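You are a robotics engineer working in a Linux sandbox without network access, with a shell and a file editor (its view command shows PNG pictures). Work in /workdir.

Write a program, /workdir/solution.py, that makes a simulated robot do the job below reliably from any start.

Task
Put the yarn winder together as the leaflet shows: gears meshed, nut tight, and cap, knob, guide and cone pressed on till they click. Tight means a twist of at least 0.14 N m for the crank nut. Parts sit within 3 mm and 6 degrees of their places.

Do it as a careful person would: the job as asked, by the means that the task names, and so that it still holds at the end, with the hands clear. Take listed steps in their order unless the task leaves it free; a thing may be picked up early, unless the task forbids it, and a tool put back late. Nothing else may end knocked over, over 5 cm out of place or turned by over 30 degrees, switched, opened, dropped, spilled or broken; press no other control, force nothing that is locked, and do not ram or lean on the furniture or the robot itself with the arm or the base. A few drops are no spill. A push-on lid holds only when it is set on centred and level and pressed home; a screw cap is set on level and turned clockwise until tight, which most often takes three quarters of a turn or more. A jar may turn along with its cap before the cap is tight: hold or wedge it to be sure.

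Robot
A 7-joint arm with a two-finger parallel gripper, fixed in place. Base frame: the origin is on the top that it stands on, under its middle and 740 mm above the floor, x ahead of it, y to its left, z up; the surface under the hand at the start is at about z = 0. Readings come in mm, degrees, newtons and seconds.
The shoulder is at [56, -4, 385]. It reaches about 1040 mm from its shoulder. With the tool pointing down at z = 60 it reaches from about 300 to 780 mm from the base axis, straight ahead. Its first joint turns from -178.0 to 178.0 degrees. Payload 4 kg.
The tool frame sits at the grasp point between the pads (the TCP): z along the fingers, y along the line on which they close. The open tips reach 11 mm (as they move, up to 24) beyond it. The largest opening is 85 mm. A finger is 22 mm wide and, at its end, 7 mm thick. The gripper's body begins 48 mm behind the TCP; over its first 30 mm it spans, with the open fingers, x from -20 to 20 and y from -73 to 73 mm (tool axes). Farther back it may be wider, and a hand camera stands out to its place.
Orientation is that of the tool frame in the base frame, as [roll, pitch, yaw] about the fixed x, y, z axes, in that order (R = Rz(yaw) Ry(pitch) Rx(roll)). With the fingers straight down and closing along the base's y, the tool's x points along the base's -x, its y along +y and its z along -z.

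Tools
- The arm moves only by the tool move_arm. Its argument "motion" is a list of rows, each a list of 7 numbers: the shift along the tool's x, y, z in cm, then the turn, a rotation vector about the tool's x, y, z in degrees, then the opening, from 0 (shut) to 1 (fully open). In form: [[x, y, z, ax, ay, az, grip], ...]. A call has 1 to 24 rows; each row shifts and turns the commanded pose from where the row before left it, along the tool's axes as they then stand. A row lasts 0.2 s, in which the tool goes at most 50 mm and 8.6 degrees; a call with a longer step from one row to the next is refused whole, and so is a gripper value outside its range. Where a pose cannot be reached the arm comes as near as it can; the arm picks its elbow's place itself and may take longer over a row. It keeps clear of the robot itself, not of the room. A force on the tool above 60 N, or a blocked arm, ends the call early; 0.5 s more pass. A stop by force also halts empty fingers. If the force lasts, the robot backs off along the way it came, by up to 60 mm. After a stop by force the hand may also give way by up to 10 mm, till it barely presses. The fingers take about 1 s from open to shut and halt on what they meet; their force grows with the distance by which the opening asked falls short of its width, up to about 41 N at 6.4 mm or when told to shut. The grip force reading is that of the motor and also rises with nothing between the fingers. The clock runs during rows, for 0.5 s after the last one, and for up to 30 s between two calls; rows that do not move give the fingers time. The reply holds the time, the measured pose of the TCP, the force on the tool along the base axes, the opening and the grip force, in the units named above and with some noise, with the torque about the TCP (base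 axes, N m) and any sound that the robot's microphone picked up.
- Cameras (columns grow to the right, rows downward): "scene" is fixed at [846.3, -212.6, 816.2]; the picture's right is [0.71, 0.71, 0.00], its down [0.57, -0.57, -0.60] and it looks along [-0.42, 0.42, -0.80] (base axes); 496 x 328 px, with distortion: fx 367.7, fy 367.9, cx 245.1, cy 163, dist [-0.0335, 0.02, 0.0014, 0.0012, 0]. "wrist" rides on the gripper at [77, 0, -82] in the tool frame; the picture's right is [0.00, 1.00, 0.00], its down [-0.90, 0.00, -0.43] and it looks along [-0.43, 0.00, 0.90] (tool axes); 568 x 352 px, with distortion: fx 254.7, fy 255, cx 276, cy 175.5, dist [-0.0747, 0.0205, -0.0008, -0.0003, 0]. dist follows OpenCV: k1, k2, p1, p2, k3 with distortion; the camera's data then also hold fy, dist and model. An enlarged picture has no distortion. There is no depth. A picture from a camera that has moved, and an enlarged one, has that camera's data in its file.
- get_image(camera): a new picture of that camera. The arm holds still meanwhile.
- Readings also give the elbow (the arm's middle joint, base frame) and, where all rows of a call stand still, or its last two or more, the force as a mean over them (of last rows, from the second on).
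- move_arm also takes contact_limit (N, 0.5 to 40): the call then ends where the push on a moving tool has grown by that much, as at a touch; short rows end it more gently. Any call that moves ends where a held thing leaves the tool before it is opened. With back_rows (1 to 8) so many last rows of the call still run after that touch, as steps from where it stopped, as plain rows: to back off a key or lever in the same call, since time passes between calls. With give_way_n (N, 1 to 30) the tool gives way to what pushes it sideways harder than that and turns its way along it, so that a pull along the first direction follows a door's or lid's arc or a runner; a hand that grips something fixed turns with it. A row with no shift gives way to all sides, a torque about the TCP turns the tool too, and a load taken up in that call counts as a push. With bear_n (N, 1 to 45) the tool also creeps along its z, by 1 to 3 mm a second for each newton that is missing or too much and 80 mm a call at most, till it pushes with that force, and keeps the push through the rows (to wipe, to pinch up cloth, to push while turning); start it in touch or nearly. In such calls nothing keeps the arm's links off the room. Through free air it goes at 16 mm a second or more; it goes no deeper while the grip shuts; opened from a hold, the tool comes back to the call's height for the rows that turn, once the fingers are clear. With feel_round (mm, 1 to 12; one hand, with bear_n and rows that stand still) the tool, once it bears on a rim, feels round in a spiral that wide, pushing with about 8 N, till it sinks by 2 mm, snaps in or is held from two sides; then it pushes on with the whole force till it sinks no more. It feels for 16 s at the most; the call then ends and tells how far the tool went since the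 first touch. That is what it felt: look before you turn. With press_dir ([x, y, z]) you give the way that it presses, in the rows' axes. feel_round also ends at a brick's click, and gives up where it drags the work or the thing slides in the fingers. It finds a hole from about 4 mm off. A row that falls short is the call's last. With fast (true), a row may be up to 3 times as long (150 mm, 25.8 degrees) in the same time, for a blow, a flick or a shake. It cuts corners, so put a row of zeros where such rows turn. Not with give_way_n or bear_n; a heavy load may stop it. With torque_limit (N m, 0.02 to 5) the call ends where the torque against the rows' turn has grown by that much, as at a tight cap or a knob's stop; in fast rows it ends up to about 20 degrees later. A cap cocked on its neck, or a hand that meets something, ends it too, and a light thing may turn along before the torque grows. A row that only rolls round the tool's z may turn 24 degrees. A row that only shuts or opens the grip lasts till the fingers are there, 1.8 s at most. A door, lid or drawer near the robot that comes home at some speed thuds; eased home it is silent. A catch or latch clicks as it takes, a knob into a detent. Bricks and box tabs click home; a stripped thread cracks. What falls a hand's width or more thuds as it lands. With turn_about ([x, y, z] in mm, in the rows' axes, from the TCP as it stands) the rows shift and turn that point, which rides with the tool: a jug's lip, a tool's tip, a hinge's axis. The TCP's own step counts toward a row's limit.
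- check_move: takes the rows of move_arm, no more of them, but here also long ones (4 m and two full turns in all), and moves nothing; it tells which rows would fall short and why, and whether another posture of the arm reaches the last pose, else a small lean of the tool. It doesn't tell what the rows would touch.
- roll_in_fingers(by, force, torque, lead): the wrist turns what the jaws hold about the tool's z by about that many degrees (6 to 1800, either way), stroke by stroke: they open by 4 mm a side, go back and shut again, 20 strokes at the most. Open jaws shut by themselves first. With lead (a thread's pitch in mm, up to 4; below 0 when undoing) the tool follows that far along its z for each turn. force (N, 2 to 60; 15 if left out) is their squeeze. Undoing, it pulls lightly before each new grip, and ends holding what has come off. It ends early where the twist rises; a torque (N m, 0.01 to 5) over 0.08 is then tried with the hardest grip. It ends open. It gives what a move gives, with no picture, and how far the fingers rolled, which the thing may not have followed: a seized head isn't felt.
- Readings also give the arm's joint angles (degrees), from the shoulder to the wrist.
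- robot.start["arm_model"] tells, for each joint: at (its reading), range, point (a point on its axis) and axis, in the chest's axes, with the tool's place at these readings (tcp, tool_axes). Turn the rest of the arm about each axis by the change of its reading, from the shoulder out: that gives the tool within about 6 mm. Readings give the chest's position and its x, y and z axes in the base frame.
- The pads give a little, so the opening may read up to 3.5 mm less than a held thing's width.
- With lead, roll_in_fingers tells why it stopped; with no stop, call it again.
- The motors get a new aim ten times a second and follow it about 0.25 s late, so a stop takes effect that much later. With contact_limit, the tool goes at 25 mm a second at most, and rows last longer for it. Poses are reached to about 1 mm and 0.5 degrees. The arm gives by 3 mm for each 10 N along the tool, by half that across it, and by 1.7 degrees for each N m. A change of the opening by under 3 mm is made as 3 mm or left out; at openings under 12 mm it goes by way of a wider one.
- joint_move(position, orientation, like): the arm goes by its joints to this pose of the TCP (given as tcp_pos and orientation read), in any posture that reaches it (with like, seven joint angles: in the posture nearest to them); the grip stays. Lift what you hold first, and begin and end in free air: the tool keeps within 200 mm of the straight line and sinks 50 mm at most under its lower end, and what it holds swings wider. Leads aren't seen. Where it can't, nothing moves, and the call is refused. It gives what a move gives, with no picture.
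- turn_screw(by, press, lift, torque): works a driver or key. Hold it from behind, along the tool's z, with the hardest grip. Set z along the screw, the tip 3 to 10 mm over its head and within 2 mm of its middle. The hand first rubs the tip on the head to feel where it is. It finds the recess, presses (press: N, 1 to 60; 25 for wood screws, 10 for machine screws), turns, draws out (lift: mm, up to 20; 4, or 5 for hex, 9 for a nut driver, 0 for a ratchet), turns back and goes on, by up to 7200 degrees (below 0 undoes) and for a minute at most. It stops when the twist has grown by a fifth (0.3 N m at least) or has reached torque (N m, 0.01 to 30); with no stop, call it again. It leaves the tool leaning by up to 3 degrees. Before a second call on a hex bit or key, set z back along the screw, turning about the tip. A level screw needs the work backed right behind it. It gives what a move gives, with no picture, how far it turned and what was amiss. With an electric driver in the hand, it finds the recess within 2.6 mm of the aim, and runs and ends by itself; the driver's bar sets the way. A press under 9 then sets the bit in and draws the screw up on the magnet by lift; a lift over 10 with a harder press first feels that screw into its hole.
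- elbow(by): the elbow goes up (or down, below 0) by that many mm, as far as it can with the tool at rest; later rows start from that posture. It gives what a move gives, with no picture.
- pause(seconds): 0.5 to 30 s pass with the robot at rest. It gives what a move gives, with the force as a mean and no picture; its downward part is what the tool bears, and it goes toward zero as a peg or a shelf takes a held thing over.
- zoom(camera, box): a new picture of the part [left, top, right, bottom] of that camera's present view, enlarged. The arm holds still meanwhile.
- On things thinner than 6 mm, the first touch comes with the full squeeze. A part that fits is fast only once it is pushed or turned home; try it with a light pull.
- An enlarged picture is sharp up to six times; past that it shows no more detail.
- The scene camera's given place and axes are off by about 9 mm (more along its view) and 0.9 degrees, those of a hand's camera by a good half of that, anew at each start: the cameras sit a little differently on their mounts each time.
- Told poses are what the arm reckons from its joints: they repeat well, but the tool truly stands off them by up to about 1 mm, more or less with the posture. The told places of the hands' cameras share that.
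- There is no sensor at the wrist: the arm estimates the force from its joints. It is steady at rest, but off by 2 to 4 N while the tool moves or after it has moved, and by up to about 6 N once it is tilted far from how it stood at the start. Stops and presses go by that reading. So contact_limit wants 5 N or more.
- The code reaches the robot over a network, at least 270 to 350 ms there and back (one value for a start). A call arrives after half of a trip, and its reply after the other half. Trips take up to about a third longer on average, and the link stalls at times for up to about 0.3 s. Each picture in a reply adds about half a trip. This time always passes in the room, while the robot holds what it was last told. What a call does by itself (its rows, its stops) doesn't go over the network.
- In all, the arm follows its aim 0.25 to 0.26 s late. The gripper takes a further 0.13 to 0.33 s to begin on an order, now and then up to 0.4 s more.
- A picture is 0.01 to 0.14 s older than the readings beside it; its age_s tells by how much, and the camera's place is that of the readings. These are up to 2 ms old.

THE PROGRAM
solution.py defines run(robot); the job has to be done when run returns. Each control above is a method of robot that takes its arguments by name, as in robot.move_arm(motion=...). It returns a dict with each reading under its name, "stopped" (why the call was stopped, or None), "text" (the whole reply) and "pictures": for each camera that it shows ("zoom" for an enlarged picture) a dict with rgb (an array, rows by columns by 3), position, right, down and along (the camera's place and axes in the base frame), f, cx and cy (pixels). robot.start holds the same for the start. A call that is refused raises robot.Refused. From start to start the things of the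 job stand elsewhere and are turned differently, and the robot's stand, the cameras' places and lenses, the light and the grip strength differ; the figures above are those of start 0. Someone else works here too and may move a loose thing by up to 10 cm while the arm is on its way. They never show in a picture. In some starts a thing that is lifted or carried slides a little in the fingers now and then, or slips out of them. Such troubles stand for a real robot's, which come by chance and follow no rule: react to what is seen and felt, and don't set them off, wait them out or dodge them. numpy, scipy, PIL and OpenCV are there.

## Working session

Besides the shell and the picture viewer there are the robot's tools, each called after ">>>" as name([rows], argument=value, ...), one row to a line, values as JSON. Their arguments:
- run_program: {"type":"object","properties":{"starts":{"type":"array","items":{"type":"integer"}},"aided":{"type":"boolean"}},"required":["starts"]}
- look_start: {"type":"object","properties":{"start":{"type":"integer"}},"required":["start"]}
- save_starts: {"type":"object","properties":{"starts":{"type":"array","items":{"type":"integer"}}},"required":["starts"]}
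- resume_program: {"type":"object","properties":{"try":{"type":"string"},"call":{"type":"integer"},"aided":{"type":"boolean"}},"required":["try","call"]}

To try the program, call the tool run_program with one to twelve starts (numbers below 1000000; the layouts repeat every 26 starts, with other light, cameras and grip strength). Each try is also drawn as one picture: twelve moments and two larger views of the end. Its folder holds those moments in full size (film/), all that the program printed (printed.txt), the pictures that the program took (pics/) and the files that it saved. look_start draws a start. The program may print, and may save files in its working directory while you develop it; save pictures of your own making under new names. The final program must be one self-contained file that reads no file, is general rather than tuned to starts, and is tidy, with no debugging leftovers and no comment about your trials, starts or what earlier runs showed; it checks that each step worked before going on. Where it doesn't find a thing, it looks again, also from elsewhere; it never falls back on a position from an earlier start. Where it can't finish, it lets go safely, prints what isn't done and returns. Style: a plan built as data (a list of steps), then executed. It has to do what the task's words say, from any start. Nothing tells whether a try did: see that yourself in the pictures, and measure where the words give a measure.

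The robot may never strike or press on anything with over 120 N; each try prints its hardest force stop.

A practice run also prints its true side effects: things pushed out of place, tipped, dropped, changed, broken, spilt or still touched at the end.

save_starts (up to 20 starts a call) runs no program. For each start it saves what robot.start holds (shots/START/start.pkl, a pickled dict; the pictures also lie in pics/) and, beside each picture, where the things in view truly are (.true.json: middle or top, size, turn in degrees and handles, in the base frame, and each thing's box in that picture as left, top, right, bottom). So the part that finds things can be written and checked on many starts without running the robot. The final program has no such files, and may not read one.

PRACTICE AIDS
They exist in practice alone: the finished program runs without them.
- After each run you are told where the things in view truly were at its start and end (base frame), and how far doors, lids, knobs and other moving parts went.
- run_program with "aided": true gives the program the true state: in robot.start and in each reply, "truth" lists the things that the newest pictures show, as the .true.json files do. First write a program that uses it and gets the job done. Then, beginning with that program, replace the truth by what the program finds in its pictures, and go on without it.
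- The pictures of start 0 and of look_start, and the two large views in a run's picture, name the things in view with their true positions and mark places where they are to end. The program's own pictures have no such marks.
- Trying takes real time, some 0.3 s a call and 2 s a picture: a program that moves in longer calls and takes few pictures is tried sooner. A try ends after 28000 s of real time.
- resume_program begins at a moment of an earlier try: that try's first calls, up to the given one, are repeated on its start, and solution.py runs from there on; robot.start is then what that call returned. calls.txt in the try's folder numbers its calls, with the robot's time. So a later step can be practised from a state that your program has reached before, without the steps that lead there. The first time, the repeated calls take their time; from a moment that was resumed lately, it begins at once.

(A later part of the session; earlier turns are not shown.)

>>> run_program(starts=[1060,1061,1062,1063,1064,1065,1066,1067,1068,1069,1070,1071])

```text
start 1060: the program ran to its end; ended at 869 s after 345 calls; force stops 0; side effects: none; picture: runs/048_start1060/film.png
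truly, at the start (base frame, mm): small gear middle [332.0, 225.0, 27.0], turned -32.0 degrees; idler gear middle [395.0, 358.0, 12.0], turned -113.0 degrees; crank gear middle [189.0, 195.0, 13.0], turned 43.0 degrees; crank nut middle [868.0, 66.0, 8.0], turned -40.0 degrees; crank knob middle [436.0, 121.0, 9.0], turned -167.0 degrees; yarn guide middle [847.0, 261.0, 69.0], turned -1.0 degrees; winding cone middle [581.0, 344.0, 38.0], turned 165.0 degrees; flower painting middle [15.0, 355.0, 60.0], turned 0.0 degrees; peg stand middle [45.0, 235.0, 13.0], turned 0.0 degrees; slotted block middle [15.0, 355.0, 10.0], turned 0.0 degrees; leaflet middle [520.0, 524.0, 133.0], turned 0.0 degrees; canvas clamp middle [-66.0, 200.0, 11.0], turned 90.0 degrees
truly, at the end (base frame, mm): idler gear middle [526.0, 245.0, 30.0], turned -158.0 degrees; crank gear middle [593.0, 245.0, 31.0], turned -42.0 degrees; crank nut middle [593.0, 245.0, 50.0], turned -55.0 degrees; axle cap middle [525.0, 245.0, 51.0], turned -107.0 degrees; crank knob middle [614.0, 227.0, 48.0], turned -56.0 degrees; yarn guide middle [405.0, 245.0, 82.0], turned 0.0 degrees; winding cone middle [480.0, 249.0, 114.0], turned -88.0 degrees; leaflet middle [520.0, 524.0, 133.0], turned 0.0 degrees; peg block middle [797.0, 262.0, 17.0], turned -2.0 degrees

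start 1061: the program ran to its end; ended at 969 s after 391 calls; force stops 0; side effects: none; picture: runs/048_start1061/film.png
truly, at the start (base frame, mm): small gear middle [584.0, 177.0, 27.0], turned 17.0 degrees; idler gear middle [607.0, 321.0, 12.0], turned 60.0 degrees; crank gear middle [415.0, 248.0, 13.0], turned 20.0 degrees; crank nut middle [468.0, -103.0, 8.0], turned 118.0 degrees; axle cap middle [500.0, -66.0, 8.0], turned -51.0 degrees; crank knob middle [320.0, 110.0, 9.0], turned -92.0 degrees; yarn guide middle [210.0, -232.0, 69.0], turned -101.0 degrees; winding cone middle [497.0, 119.0, 37.0], turned 40.0 degrees
truly, at the end (base frame, mm): small gear middle [470.0, 53.0, 45.0], turned 31.0 degrees; idler gear middle [438.0, 21.0, 30.0], turned 27.0 degrees; crank gear middle [390.0, -27.0, 31.0], turned -171.0 degrees; crank nut middle [390.0, -27.0, 50.0], turned 119.0 degrees; axle cap middle [438.0, 21.0, 51.0], turned -52.0 degrees; crank knob middle [363.0, -32.0, 48.0], turned -141.0 degrees; yarn guide middle [524.0, 106.0, 82.0], turned -136.0 degrees; winding cone middle [474.0, 53.0, 114.0], turned 179.0 degrees; leaflet middle [629.0, -139.0, 133.0], turned -135.0 degrees; peg block middle [219.0, -184.0, 17.0], turned -101.0 degrees
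mesh the idler gear: the fingers did not close on the idler gear
press on the cone: the winding cone slipped out of the fingers

start 1062: the program ran to its end; ended at 802 s after 305 calls; force stops 0; side effects: none; picture: runs/048_start1062/film.png
truly, at the start (base frame, mm): small gear middle [449.0, 222.0, 27.0], turned -70.0 degrees; idler gear middle [164.0, 317.0, 12.0], turned 100.0 degrees; crank gear middle [294.0, 173.0, 13.0], turned -175.0 degrees; crank nut middle [375.0, 176.0, 8.0], turned 81.0 degrees; axle cap middle [667.0, 50.0, 8.0], turned -83.0 degrees; crank knob middle [424.0, 129.0, 9.0], turned -63.0 degrees; yarn guide middle [799.0, 362.0, 69.0], turned 5.0 degrees; winding cone middle [530.0, 345.0, 41.0], turned -133.0 degrees
truly, at the end (base frame, mm): small gear middle [430.0, 295.0, 45.0], turned -52.0 degrees; idler gear middle [476.0, 294.0, 30.0], turned 88.0 degrees; crank gear middle [543.0, 295.0, 31.0], turned -41.0 degrees; crank nut middle [543.0, 295.0, 50.0], turned 66.0 degrees; axle cap middle [476.0, 295.0, 51.0], turned -70.0 degrees; crank knob middle [564.0, 277.0, 48.0], turned -59.0 degrees; yarn guide middle [355.0, 295.0, 82.0], turned -1.0 degrees; winding cone middle [434.0, 296.0, 114.0], turned -166.0 degrees; leaflet middle [496.0, 551.0, 133.0], turned 0.0 degrees; peg block middle [750.0, 358.0, 17.0], turned 5.0 degrees

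start 1063: the program ran to its end; ended at 831 s after 312 calls; force stops 0; side effects: none; picture: runs/048_start1063/film.png
truly, at the start (base frame, mm): small gear middle [629.0, -42.0, 27.0], turned 100.0 degrees; idler gear middle [278.0, -170.0, 12.0], turned -77.0 degrees; crank gear middle [314.0, 123.0, 13.0], turned 173.0 degrees; crank nut middle [707.0, -380.0, 8.0], turned 129.0 degrees; axle cap middle [798.0, -116.0, 8.0], turned -23.0 degrees; crank knob middle [696.0, -101.0, 9.0], turned -11.0 degrees; yarn guide middle [721.0, -265.0, 69.0], turned -45.0 degrees; winding cone middle [543.0, -257.0, 39.0], turned 4.0 degrees
truly, at the end (base frame, mm): small gear middle [442.0, -25.0, 45.0], turned 151.0 degrees; idler gear middle [474.0, -57.0, 30.0], turned -83.0 degrees; crank gear middle [522.0, -105.0, 31.0], turned -78.0 degrees; crank nut middle [522.0, -105.0, 50.0], turned 98.0 degrees; axle cap middle [474.0, -57.0, 51.0], turned 22.0 degrees; crank knob middle [528.0, -132.0, 48.0], turned -119.0 degrees; yarn guide middle [389.0, 29.0, 82.0], turned -46.0 degrees; winding cone middle [441.0, -20.0, 114.0], turned -76.0 degrees; leaflet middle [667.0, 144.0, 133.0], turned -45.0 degrees; peg block middle [685.0, -231.0, 17.0], turned -45.0 degrees
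put on the nut: the crank nut is not where it was seen

start 1064: the program ran to its end; ended at 913 s after 349 calls; force stops 0; side effects: none; picture: runs/048_start1064/film.png
truly, at the start (base frame, mm): small gear middle [451.0, -127.0, 27.0], turned 161.0 degrees; idler gear middle [252.0, -106.0, 12.0], turned -122.0 degrees; crank gear middle [146.0, -229.0, 13.0], turned 27.0 degrees; crank nut middle [375.0, -646.0, 8.0], turned -25.0 degrees; axle cap middle [219.0, -349.0, 8.0], turned 170.0 degrees; crank knob middle [317.0, -818.0, 9.0], turned 143.0 degrees; yarn guide middle [221.0, -634.0, 69.0], turned -121.0 degrees; winding cone middle [244.0, -452.0, 34.0], turned 69.0 degrees; leaflet middle [555.0, -503.0, 133.0], turned -85.0 degrees
truly, at the end (base frame, mm): small gear middle [295.0, -330.0, 45.0], turned 132.0 degrees; idler gear middle [295.0, -375.0, 30.0], turned -158.0 degrees; crank gear middle [295.0, -443.0, 31.0], turned -125.0 degrees; crank nut middle [295.0, -443.0, 50.0], turned -57.0 degrees; axle cap middle [295.0, -375.0, 51.0], turned -173.0 degrees; crank knob middle [279.0, -466.0, 48.0], turned -141.0 degrees; yarn guide middle [296.0, -255.0, 82.0], turned -89.0 degrees; winding cone middle [294.0, -334.0, 114.0], turned 77.0 degrees; leaflet middle [555.0, -503.0, 133.0], turned -85.0 degrees; peg block middle [247.0, -591.0, 17.0], turned -121.0 degrees

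start 1065: the program ran to its end; ended at 900 s after 361 calls; force stops 0; side effects: none; picture: runs/048_start1065/film.png
truly, at the start (base frame, mm): small gear middle [407.0, 403.0, 27.0], turned 77.0 degrees; idler gear middle [130.0, 341.0, 12.0], turned 146.0 degrees; crank gear middle [288.0, 177.0, 13.0], turned -78.0 degrees; crank nut middle [471.0, 152.0, 8.0], turned -177.0 degrees; axle cap middle [419.0, 204.0, 8.0], turned -174.0 degrees; crank knob middle [739.0, 499.0, 9.0], turned 158.0 degrees; yarn guide middle [766.0, 273.0, 69.0], turned -21.0 degrees; winding cone middle [693.0, 246.0, 44.0], turned 144.0 degrees; peg block middle [720.0, 291.0, 17.0], turned -21.0 degrees
truly, at the end (base frame, mm): small gear middle [380.0, 295.0, 45.0], turned 103.0 degrees; idler gear middle [425.0, 295.0, 30.0], turned 121.0 degrees; crank gear middle [493.0, 295.0, 31.0], turned -30.0 degrees; crank nut middle [493.0, 295.0, 50.0], turned -162.0 degrees; axle cap middle [426.0, 295.0, 51.0], turned -162.0 degrees; crank knob middle [517.0, 281.0, 48.0], turned -29.0 degrees; yarn guide middle [305.0, 295.0, 82.0], turned 0.0 degrees; winding cone middle [381.0, 299.0, 114.0], turned -105.0 degrees; leaflet middle [401.0, 556.0, 133.0], turned -2.0 degrees; peg block middle [720.0, 291.0, 17.0], turned -21.0 degrees

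start 1066: the program ran to its end; ended at 426 s after 224 calls; force stops 0; side effects: none; picture: runs/048_start1066/film.png
truly, at the start (base frame, mm): small gear middle [486.0, 365.0, 27.0], turned -62.0 degrees; idler gear middle [64.0, 281.0, 12.0], turned 165.0 degrees; crank gear middle [397.0, 100.0, 13.0], turned 139.0 degrees; crank nut middle [421.0, 364.0, 8.0], turned 151.0 degrees; axle cap middle [726.0, 174.0, 8.0], turned 143.0 degrees; crank knob middle [547.0, 130.0, 9.0], turned -142.0 degrees; yarn guide middle [722.0, 291.0, 69.0], turned 2.0 degrees; winding cone middle [532.0, 351.0, 39.0], turned 17.0 degrees; leaflet middle [406.0, 510.0, 133.0], turned 2.0 degrees; flower painting middle [-85.0, 355.0, 60.0], turned 0.0 degrees
truly, at the end (base frame, mm): small gear middle [380.0, 245.0, 45.0], turned -95.0 degrees; idler gear middle [59.0, 205.0, 12.0], turned 167.0 degrees; crank gear middle [397.0, 100.0, 13.0], turned 139.0 degrees; crank nut middle [421.0, 364.0, 8.0], turned 151.0 degrees; axle cap middle [726.0, 174.0, 8.0], turned 143.0 degrees; crank knob middle [547.0, 130.0, 9.0], turned -142.0 degrees; yarn guide middle [722.0, 291.0, 69.0], turned 2.0 degrees; winding cone middle [627.0, -6.0, 39.0], turned -155.0 degrees; leaflet middle [406.0, 510.0, 133.0], turned 2.0 degrees; peg block middle [673.0, 289.0, 17.0], turned 2.0 degrees
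mesh the idler gear: the fingers did not close on the idler gear
mesh the idler gear: there is no way to take the idler gear
mesh the idler gear: there is no way to take the idler gear
mesh the idler gear: there is no way to take the idler gear
mesh the idler gear: there is no way to take the idler gear
mesh the idler gear: there is no way to take the idler gear
Not done: mesh the idler gear, mesh the crank gear, put on the nut, tighten the nut, press on the cap, press on the knob, press in the guide, press on the cone

start 1067: the program ran to its end; ended at 861 s after 352 calls; force stops 0; side effects: none; picture: runs/048_start1067/film.png
truly, at the start (base frame, mm): small gear middle [408.0, 135.0, 27.0], turned -89.0 degrees; idler gear middle [320.0, 216.0, 12.0], turned -25.0 degrees; crank gear middle [504.0, 344.0, 13.0], turned 101.0 degrees; crank nut middle [911.0, 195.0, 8.0], turned -126.0 degrees; crank knob middle [776.0, -31.0, 9.0], turned 85.0 degrees; yarn guide middle [801.0, 264.0, 69.0], turned -6.0 degrees; winding cone middle [604.0, 126.0, 38.0], turned -49.0 degrees; leaflet middle [480.0, 507.0, 133.0], turned 0.0 degrees; flower painting middle [15.0, 355.0, 60.0], turned 0.0 degrees; slotted block middle [15.0, 355.0, 10.0], turned 0.0 degrees
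truly, at the end (base frame, mm): small gear middle [480.0, 245.0, 45.0], turned -93.0 degrees; idler gear middle [525.0, 245.0, 30.0], turned 3.0 degrees; crank gear middle [593.0, 245.0, 31.0], turned -40.0 degrees; crank nut middle [593.0, 245.0, 50.0], turned -137.0 degrees; axle cap middle [525.0, 245.0, 51.0], turned 62.0 degrees; crank knob middle [615.0, 227.0, 48.0], turned -63.0 degrees; yarn guide middle [405.0, 245.0, 82.0], turned 0.0 degrees; winding cone middle [477.0, 247.0, 114.0], turned -35.0 degrees; leaflet middle [480.0, 507.0, 133.0], turned 0.0 degrees; peg block middle [752.0, 269.0, 17.0], turned -6.0 degrees
mesh the crank gear: the crank gear slipped out of the fingers

start 1068: the program ran to its end; ended at 823 s after 316 calls; force stops 0; side effects: none; picture: runs/048_start1068/film.png
truly, at the start (base frame, mm): small gear middle [363.0, 397.0, 27.0], turned -113.0 degrees; idler gear middle [272.0, 315.0, 12.0], turned 7.0 degrees; crank gear middle [417.0, 155.0, 13.0], turned -2.0 degrees; crank nut middle [579.0, 426.0, 8.0], turned -56.0 degrees; axle cap middle [530.0, 215.0, 8.0], turned 129.0 degrees; crank knob middle [648.0, 414.0, 9.0], turned 29.0 degrees; yarn guide middle [851.0, 259.0, 69.0], turned 27.0 degrees; winding cone middle [602.0, 369.0, 30.0], turned 106.0 degrees; leaflet middle [520.0, 573.0, 133.0], turned 0.0 degrees; peg block middle [807.0, 236.0, 17.0], turned 27.0 degrees
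truly, at the end (base frame, mm): small gear middle [480.0, 295.0, 45.0], turned -119.0 degrees; idler gear middle [526.0, 294.0, 30.0], turned 0.0 degrees; crank gear middle [593.0, 295.0, 31.0], turned -39.0 degrees; crank nut middle [593.0, 295.0, 50.0], turned -54.0 degrees; axle cap middle [526.0, 295.0, 51.0], turned 147.0 degrees; crank knob middle [615.0, 277.0, 48.0], turned 113.0 degrees; yarn guide middle [405.0, 295.0, 82.0], turned 1.0 degrees; winding cone middle [484.0, 296.0, 114.0], turned -165.0 degrees; peg block middle [808.0, 236.0, 17.0], turned 27.0 degrees; leaflet middle [520.0, 573.0, 133.0], turned 0.0 degrees

start 1069: the program ran to its end; ended at 794 s after 320 calls; force stops 0; side effects: none; picture: runs/048_start1069/film.png
truly, at the start (base frame, mm): small gear middle [300.0, 251.0, 27.0], turned -61.0 degrees; idler gear middle [440.0, 403.0, 12.0], turned -48.0 degrees; crank gear middle [191.0, 329.0, 13.0], turned 50.0 degrees; crank nut middle [516.0, 411.0, 8.0], turned -163.0 degrees; axle cap middle [607.0, 399.0, 8.0], turned -10.0 degrees; crank knob middle [832.0, 262.0, 9.0], turned 136.0 degrees; yarn guide middle [808.0, 353.0, 69.0], turned -6.0 degrees; winding cone middle [618.0, 223.0, 30.0], turned -43.0 degrees; flower painting middle [-35.0, 405.0, 60.0], turned 0.0 degrees; ledge peg middle [19.0, 285.0, 25.0], turned 0.0 degrees; slotted block middle [-35.0, 405.0, 10.0], turned 0.0 degrees; ledge peg middle [-29.0, 285.0, 25.0], turned 0.0 degrees; peg stand middle [-5.0, 285.0, 13.0], turned 0.0 degrees; brass nut middle [25.0, 200.0, 8.0], turned 180.0 degrees; leaflet middle [470.0, 574.0, 133.0], turned 0.0 degrees; brass nut middle [-35.0, 200.0, 8.0], turned 180.0 degrees
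truly, at the end (base frame, mm): small gear middle [430.0, 295.0, 45.0], turned -75.0 degrees; idler gear middle [476.0, 295.0, 30.0], turned -24.0 degrees; crank gear middle [543.0, 295.0, 31.0], turned -44.0 degrees; crank nut middle [543.0, 295.0, 50.0], turned -163.0 degrees; axle cap middle [476.0, 295.0, 51.0], turned -13.0 degrees; crank knob middle [563.0, 276.0, 48.0], turned -48.0 degrees; yarn guide middle [355.0, 295.0, 82.0], turned -1.0 degrees; winding cone middle [433.0, 298.0, 114.0], turned -137.0 degrees; leaflet middle [470.0, 574.0, 133.0], turned 0.0 degrees; peg block middle [759.0, 358.0, 17.0], turned -6.0 degrees
put on the small gear: the small gear is not where it was seen

start 1070: the program ran to its end; ended at 849 s after 332 calls; force stops 0; side effects: none; picture: runs/048_start1070/film.png
truly, at the start (base frame, mm): small gear middle [328.0, 352.0, 27.0], turned -141.0 degrees; idler gear middle [508.0, 107.0, 12.0], turned 141.0 degrees; crank gear middle [328.0, 108.0, 13.0], turned -84.0 degrees; crank nut middle [524.0, 348.0, 8.0], turned 96.0 degrees; axle cap middle [579.0, 176.0, 8.0], turned 44.0 degrees; crank knob middle [566.0, 400.0, 9.0], turned -115.0 degrees; yarn guide middle [924.0, 370.0, 69.0], turned 4.0 degrees; winding cone middle [697.0, 110.0, 39.0], turned 92.0 degrees; leaflet middle [577.0, 555.0, 133.0], turned -1.0 degrees; flower painting middle [65.0, 405.0, 60.0], turned 0.0 degrees; peg stand middle [95.0, 285.0, 13.0], turned 0.0 degrees; ledge peg middle [71.0, 285.0, 25.0], turned 0.0 degrees; slotted block middle [65.0, 405.0, 10.0], turned 0.0 degrees
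truly, at the end (base frame, mm): small gear middle [530.0, 295.0, 45.0], turned -153.0 degrees; idler gear middle [575.0, 295.0, 30.0], turned -159.0 degrees; crank gear middle [643.0, 295.0, 31.0], turned -41.0 degrees; crank nut middle [643.0, 295.0, 50.0], turned 96.0 degrees; axle cap middle [575.0, 295.0, 51.0], turned 44.0 degrees; crank knob middle [664.0, 277.0, 48.0], turned -62.0 degrees; yarn guide middle [455.0, 295.0, 82.0], turned -2.0 degrees; winding cone middle [531.0, 299.0, 114.0], turned -104.0 degrees; leaflet middle [577.0, 555.0, 133.0], turned -1.0 degrees

start 1071: the program ran to its end; ended at 972 s after 398 calls; force stops 0; side effects: none; picture: runs/048_start1071/film.png
truly, at the start (base frame, mm): small gear middle [457.0, 320.0, 27.0], turned -136.0 degrees; idler gear middle [249.0, 339.0, 12.0], turned 75.0 degrees; crank gear middle [151.0, 233.0, 13.0], turned 107.0 degrees; crank nut middle [765.0, 231.0, 8.0], turned -62.0 degrees; axle cap middle [481.0, 95.0, 8.0], turned 77.0 degrees; crank knob middle [458.0, 143.0, 9.0], turned 72.0 degrees; yarn guide middle [759.0, 348.0, 69.0], turned 2.0 degrees; winding cone middle [532.0, 98.0, 39.0], turned 15.0 degrees; flower painting middle [-35.0, 355.0, 60.0], turned 0.0 degrees; ledge peg middle [19.0, 235.0, 25.0], turned 0.0 degrees; slotted block middle [-35.0, 355.0, 10.0], turned 0.0 degrees; ledge peg middle [-29.0, 235.0, 25.0], turned 0.0 degrees; peg stand middle [-5.0, 235.0, 13.0], turned 0.0 degrees; leaflet middle [470.0, 524.0, 133.0], turned 0.0 degrees
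truly, at the end (base frame, mm): small gear middle [430.0, 245.0, 45.0], turned -179.0 degrees; idler gear middle [475.0, 245.0, 30.0], turned -59.0 degrees; crank gear middle [543.0, 245.0, 31.0], turned -42.0 degrees; crank nut middle [543.0, 245.0, 50.0], turned -17.0 degrees; axle cap middle [475.0, 245.0, 51.0], turned 61.0 degrees; crank knob middle [564.0, 226.0, 48.0], turned -71.0 degrees; yarn guide middle [355.0, 245.0, 82.0], turned 1.0 degrees; winding cone middle [427.0, 250.0, 115.0], turned -60.0 degrees; leaflet middle [470.0, 524.0, 133.0], turned 0.0 degrees; peg block middle [709.0, 345.0, 17.0], turned 2.0 degrees
mesh the idler gear: the fingers did not close on the idler gear
mesh the idler gear: the idler gear slipped out of the fingers
mesh the crank gear: the crank gear does not mesh
mesh the crank gear: the crank gear slipped out of the fingers
```

View /workdir/runs/048_start1066/film.png

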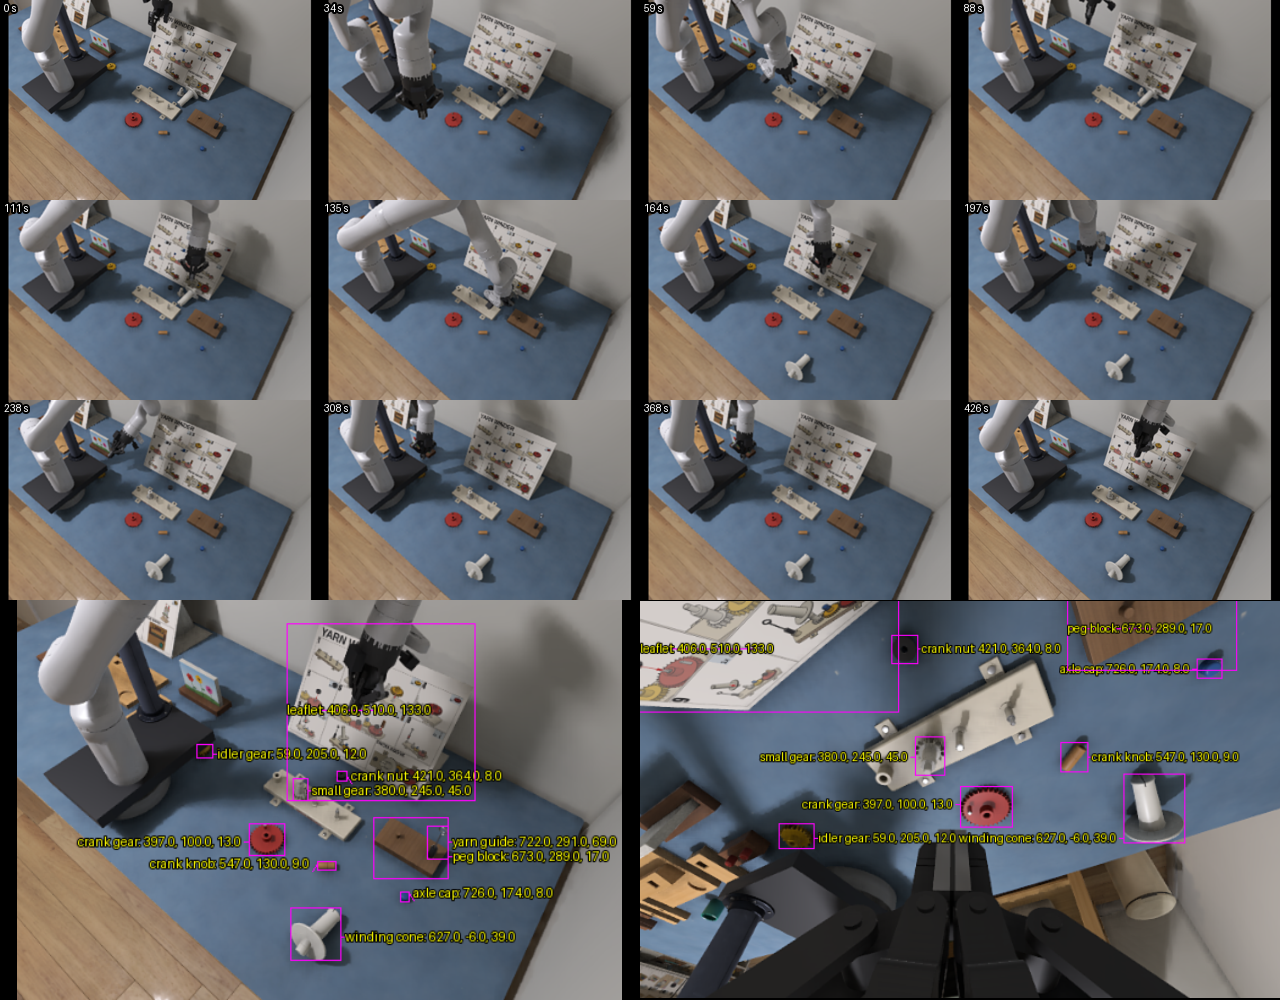

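```bash
cd /workdir && cat src/50_plan.py
```

```text
# ------------------------------------------------------------------------------------- planning

STANDOFF = 55.0
PLAY = 9.0
SLANTS = (0, 18, 36, 45, 54, 63, 72, 90, 108, 126, 144, 162)
BERTHS = ((16, 14), (8, 6), (2, 1))
SIGHT = turn(0, -15, 0) @ UP
LOOK_AXES = np.array([pointing(yaw, tilt) @ turn(0, 0, roll) @ DOWN for tilt in (0, 15, 30, 45, 60)
                      for yaw in range(0, 360, 30 if tilt else 360) for roll in range(0, 360, 20)])


@functools.cache
def hand_clouds(gap):
    """Points on the fingertips, and points on the rest of the hand, in the tool's frame."""
    solids = fingers(gap) + WRIST
    clouds = [np.vstack([solid.surface(step) for solid in some]) for some, step in ((solids[:4], 4), (solids[4:], 10))]
    return [cloud[np.min([solid.distance(cloud) for solid in solids], 0) > -1] for cloud in clouds]


@dataclass
class Holds:
    """Ways to hold a part at one width: the tool's poses in the part's frame, and their costs."""
    width: float
    poses: np.ndarray
    costs: np.ndarray


@functools.cache
def side_holds(part, slants):
    """The holds across the part's round stretch, with the hand slanting from its axis within these bounds."""
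    grip, found = part.grip, []
    tip = fingertip(grip.width)
    axis = np.outer(np.arange(grip.low, grip.high, 0.5), UP)
    for slant, depth, rise in itertools.product(SLANTS, (-3, 0, 2, 4, 8, 13), (0, 4, 10, 26, 46)):
        axes = turn(0, slant, 0) @ DOWN
        height = grip.low + rise - depth * axes[2, 2] + 11 * abs(axes[2, 0])
        pose = frame(UP * height, axes) @ frame(UP * (depth - tip))
        across, _, along = carry(inverse(pose), axis).T
        held = (np.abs(across) < 10) & (along < tip - 1) & (along > tip - 36)
        if held.sum() >= 12 and slants[0] <= slant <= slants[1] and (slant or not depth):
            cost = 0.3 * rise + max(0, 20 - held.sum() / 2) + 3 * max(0, 0.25 * grip.width - (tip - along[held]).mean())
            for flip, price in ((180, 0), (0, 25)) if slant else ((0, 0),):
                found += [(spun(grip.axis, angle) @ spun(pose, flip), cost + price) for angle in range(0, 360, 15)]
    return Holds(grip.width, np.reshape([pose for pose, _ in found], (-1, 4, 4)), np.array([cost for _, cost in found]))


@functools.cache
def end_holds(part):
    """The holds with a pad on each end of the part."""
    span = part.grip.ends
    depth = 5 - fingertip(span)
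    found = [(frame(UP * span / 2, turn(0, 0, angle) @ turn(side, 0, 0)) @ frame((aside, 0, depth)), abs(aside))
             for angle in range(0, 360, 10) for side in (-90, 90) for aside in (-7, -4, 0, 4, 7)]
    return Holds(span, *map(np.array, zip(*found)))


EYE_HOLDS = Holds(21, np.array([frame((0, 4, 113 + fingertip(21)), turn(0, 0, angle) @ DOWN) for angle in (-90, 90)]),
                  np.zeros(2))


def strain(poses):
    """How awkward it is for the arm to work at each pose; infinite where it cannot."""
    tilts = np.degrees(np.arccos(np.clip(-poses[:, 2, 2], -1, 1)))
    costs = np.where(tilts < 80, (tilts / 16) ** 2 + 30 * np.abs(poses[:, 2, 1]), np.inf)
    if (tilts < 80).any():
        poses = poses[tilts < 80]
        stages = poses, poses @ frame(-UP * STANDOFF), frame(UP * 60) @ poses
        spare = np.min([leeway(joints_for(stage)) for stage in stages], 0)
        costs[tilts < 80] += np.where(spare < 0, np.inf, np.maximum(15 - spare, 0))
    return costs


def effort(poses, joints):
    """The cost of the time that the arm takes from these joint angles to each pose."""
    return 0.05 * np.abs(joints_for(poses) - joints).max(1)


def crowding(poses, opening, room):
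    """How close the open hand comes to other things at each pose; infinite where it may touch."""
    tips, body = hand_clouds(opening)
    costs = np.maximum(room.cramp(poses), room.cramp(poses @ frame(-UP * STANDOFF)), dtype=float)
    for snag in room.snags:
        is_near = np.linalg.norm((poses - snag)[:, :3, 3], axis=1) < 80
        costs += 20 * is_near * (np.linalg.norm((poses - snag)[:, :3, :3], axis=(1, 2)) < 0.6)
    for cloud, back, aside, above, price in ((tips, 0, 2, 1.3, np.inf), (body, 0, 8, 5, np.inf),
                                             (body, STANDOFF, 8, 5, np.inf), (tips, 0, 4, 1.3, 25),
                                             (tips, 0, 8, 1.3, 8), (body, 0, 16, 12, 10)):
        left = np.isfinite(costs)
        costs[left] += np.where(room.clears(poses[left] @ frame(-UP * back), cloud, aside, above), 0, price)
    return costs


def fouling(part, holds, opening):
    """Infinite for each hold in which the open hand would meet the part itself."""
    costs = np.zeros(len(holds))
    for cloud, margin in zip(hand_clouds(opening), (1.2, 6)):
        points = carry_each(holds, cloud[cloud[:, 2] > -170])
        for solid in part.shape.solids:
            costs[solid.distance(points).min(1) < margin] = np.inf
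    return costs


def cheapest(costs, further, count=1):
    """The `count` least of the finite sums of `costs` and `further(indices)`, as indices and sums.

    `further` is slow and never below zero, so it is reckoned only as far as it can matter.
    """
    order = np.argsort(costs)[:np.isfinite(costs).sum()]
    sums = np.full(len(costs), np.inf)
    for start in range(0, len(order), 100):
        batch = order[start:start + 100]
        if (sums <= costs[batch[0]]).sum() >= count:
            break
        sums[batch] = costs[batch] + further(batch)
    best = np.argsort(sums)[:min(count, np.isfinite(sums).sum())]
    return best, sums[best]


@dataclass
class Transfer:
    """A hold on a part, at some width, and the poses to take the part from and to."""
    part: Thing
    width: float
    hold: np.ndarray
    source: np.ndarray
    target: np.ndarray
    cost: float


def picks(part, pose, holds, room, joints, count):
    """The best of the holds for taking the part where it is."""
    poses, opening = pose @ holds.poses, holds.width + PLAY

    def further(some):
        costs = crowding(poses[some], opening, room)
        costs[np.isfinite(costs)] += fouling(part, holds.poses[some[np.isfinite(costs)]], opening)
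        return costs

    best, costs = cheapest(holds.costs + strain(poses) + effort(poses, joints), further, count)
    return Holds(holds.width, holds.poses[best], costs)


def transfer(part, pose, holds, targets, wishes, room):
    """The best pair of a hold and a target for the part at `pose`, or None."""
    if not len(holds.poses):
        return None
    poses = (targets @ holds.poses[:, None]).reshape(-1, 4, 4)
    starts = np.repeat(joints_for(pose @ holds.poses), len(targets), 0)

    def further(some):
        return effort(poses[some], starts[some]) + crowding(poses[some], holds.width + PLAY, room)

    best, costs = cheapest((holds.costs[:, None] + wishes).ravel() + strain(poses), further)
    if not len(best):
        return None
    hold, target = divmod(best[0], len(targets))
    return Transfer(part, holds.width, holds.poses[hold], pose, targets[target], costs[0])


def swivel(part, pose, angle, holds, room):
    """The transfer that turns the part where it stands by as much of the angle as the hand can sweep."""
    if not len(holds.poses):
        raise Setback(f'there is no way to turn the {part.name}')
    shares = np.linspace(0, 1, 11)
    targets = np.array([spun(pose, np.clip(angle, -175, 175) * share) for share in shares])
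    poses = (targets @ holds.poses[:, None]).reshape(-1, 4, 4)
    costs = strain(poses)
    costs[np.isfinite(costs)] += crowding(poses[np.isfinite(costs)], holds.width + PLAY, room)
    costs, joints = costs.reshape(-1, len(shares)), joints_for(poses).reshape(-1, len(shares), 7)
    costs[:, 1:][np.abs(np.diff(joints, axis=1)).max(2) > 45] = np.inf
    costs = holds.costs[:, None] + np.maximum.accumulate(costs, 1) + 200 * (1 - shares)
    hold, target = divmod(costs.argmin(), len(shares))
    return Transfer(part, holds.width, holds.poses[hold], pose, targets[target], costs.min())


def parking(part, near, room):
    """Poses in which the part can be left on free table and taken up again easily, and their costs."""
    spots = grid(16, SHOULDER[:2] - (300, 700), (1000, 1400)).reshape(-1, 3)
    spare, headroom = room.space(spots) - part.shape.radius, room.space(spots, 200)
    reach = np.linalg.norm(spots - SHOULDER * (1, 1, 0), axis=1)
    costs = (0.03 * np.linalg.norm(spots - near, axis=1) + 0.4 * np.maximum(80 - spare, 0)
             + 0.12 * np.maximum(290 - headroom, 0) + 0.3 * np.maximum(np.abs(reach - 490) - 80, 0))
    costs[spare < 25] = np.inf
    targets, wishes = [], []
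    for _ in range(4):
        spot, cost = spots[costs.argmin()], costs.min()
        costs[np.linalg.norm(spots - spot, axis=1) < 150] = np.inf
        for tilt in part.grip.tilts:
            for away, roll in itertools.product(range(-150, 181, 30) if tilt else (0,), range(0, 360, 15)):
                axes = pointing(heading(SHOULDER - spot) + away, tilt) @ turn(0, 0, roll) @ part.grip.axis[:3, :3].T
                targets.append(shifted(part.laid(axes), spot))
                wishes.append(cost + 0.8 * angle_between(axes[:, 2], UP) + (0.3 * abs(abs(away) - 75) if tilt else 0))
    return np.array(targets), np.array(wishes)


def layings(part, pose, room, joints):
    """Transfers that lay the part elsewhere on the table: the best first, and each unlike those before."""
    targets, wishes = parking(part, carry(pose, part.shape.middle), room)
    kinds = [side_holds(part, (0, 72)), side_holds(part, (73, 180))] + ([end_holds(part)] if part.grip.ends else [])
    choices = [picks(part, pose, holds, room, joints, 60) for holds in kinds]
    last = pose
    while True:
        is_near = np.linalg.norm((targets - last)[:, :3, 3], axis=1) < 50
        wishes[is_near & (targets[:, :3, 2] @ last[:3, 2] > 0.8)] = np.inf
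        plans = [plan for holds in choices if (plan := transfer(part, pose, holds, targets, wishes, room))]
        if not plans:
            return
        plan = min(plans, key=lambda plan: plan.cost)
        last = plan.target
        yield plan


def viewpoint(point, distance, wish, camera, joints, room, blockers):
    """The best pose from which to look at the point; `wish` prices the ways back to the camera and the joints."""
    axes = np.tile(LOOK_AXES, (3, 1, 1))
    stretch = np.repeat([1.0, 1.25, 1.6], len(LOOK_AXES))
    eyes = point - axes @ SIGHT * distance * stretch[:, None]
    poses = np.tile(frame(), (len(axes), 1, 1))
    poses[:, :3, :3], poses[:, :3, 3] = axes, eyes - axes @ camera.place[:3, 3]
    costs = strain(poses) + effort(poses, joints) + 40 * (stretch - 1) + wish(-axes @ SIGHT, joints_for(poses))
    cloud = np.vstack(hand_clouds(45))

    def further(some):
        hidden = np.any([solid.hides(eyes[some], point + UP * 4) for solid in blockers], 0)
        return 60 * hidden + room.cramp(poses[some]) + np.where(room.clears(poses[some], cloud, 24, 24), 0, np.inf)

    best, _ = cheapest(costs, further)
    if not len(best):
        raise Setback('there is no place to look from')
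    return poses[best[0]]


def sweep(start, end, step=1.5):
    """Joint angles from `start` to `end`, at most `step` apart."""
    return np.linspace(start, end, 2 + int(np.abs(end - start).max() / step))


def way_out(pose, cloud, room):
    """The lowest pose straight above this one at which the hand is clear, and the berth that it has there."""
    poses = np.array([shifted(pose, UP * rise) for rise in range(0, 105, 5)])
    poses = poses[leeway(joints_for(poses)) > -3]
    for aside, above in BERTHS:
        clear = room.clears(poses, cloud, aside + 6, above + 3)
        if clear.any():
            return poses[clear.argmax()], (aside, above)
    return [pose, *poses][-1], (0, -TALL)


def stepping_stones(joints, cloud, room):
    """Clear postures about this one: higher up, farther in or out, and more upright."""
    pose = poses_at(joints)[0]
    out = unit((pose[:3, 3] - SHOULDER) * (1, 1, 0))
    righting = unit(np.cross(pose[:3, 2], -UP)) * angle_between(pose[:3, 2], -UP)
    poses = np.array([frame(pose[:3, 3] + UP * rise + out * reach, turn(*righting * share) @ pose[:3, :3])
                      for rise in (20, 45, 80, 130, 200, 280) for reach in (-300, -150, -60, 0, 60, 150)
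                      for share in ((0, 0.5, 1) if length(righting) > 8 else (1,))])
    stones = joints_for(poses[(poses[:, :3, 3] - SHOULDER) @ out > 200])
    stones[:, 6] = np.clip(joints[6] + wrapped(stones[:, 6] - joints[6]), *JOINT_RANGES[6] * 0.98)
    return stones[(leeway(stones) > 0) & room.clears(poses_at(stones), cloud, *BERTHS[0])]


def route(ends, berths, trail, cloud, room):
    """The postures to pass on a low, quick and clear way between two; near each end its own berth will do.

    The way may also lead back through the postures of the `trail`.
    """
    nodes = np.vstack([ends, *trail, *(stepping_stones(end, cloud, room) for end in ends)])
    places = poses_at(nodes)[:, :3, 3]
    costs = 25 + np.abs(nodes[:, None] - nodes).max(-1) + 0.25 * np.abs(places[:, None, 2] - places[:, 2])
    costs += room.cramp(poses_at(nodes))

    def are_clear(poses):
        clear = room.clears(poses, cloud, *BERTHS[0])
        for place, berth in zip(places, berths):
            near = ~clear & (np.linalg.norm(poses[:, :3, 3] - place, axis=1) < 70)
            clear[near] = room.clears(poses[near], cloud, *berth)
        return clear.all() and poses[:, 2, 2].max() < -0.1

    @functools.cache
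    def is_clear(a, b):
        poses = poses_at(sweep(nodes[a], nodes[b]))
        return are_clear(poses[::8]) and are_clear(poses)

    for _ in range(1500):
        onward = csgraph.dijkstra(costs, indices=1, return_predecessors=True)[1]
        if onward[0] < 0:
            break
        path = [0]
        while path[-1] != 1:
            path.append(onward[path[-1]])
        blocked = [leg for leg in zip(path, path[1:]) if not is_clear(*leg)]
        if not blocked:
            return nodes[path[1:]]
        for a, b in blocked:
            costs[[a, b]] += 2
            costs[a, b] = costs[b, a] = np.inf
    raise Setback('there is no clear way for the hand')
```

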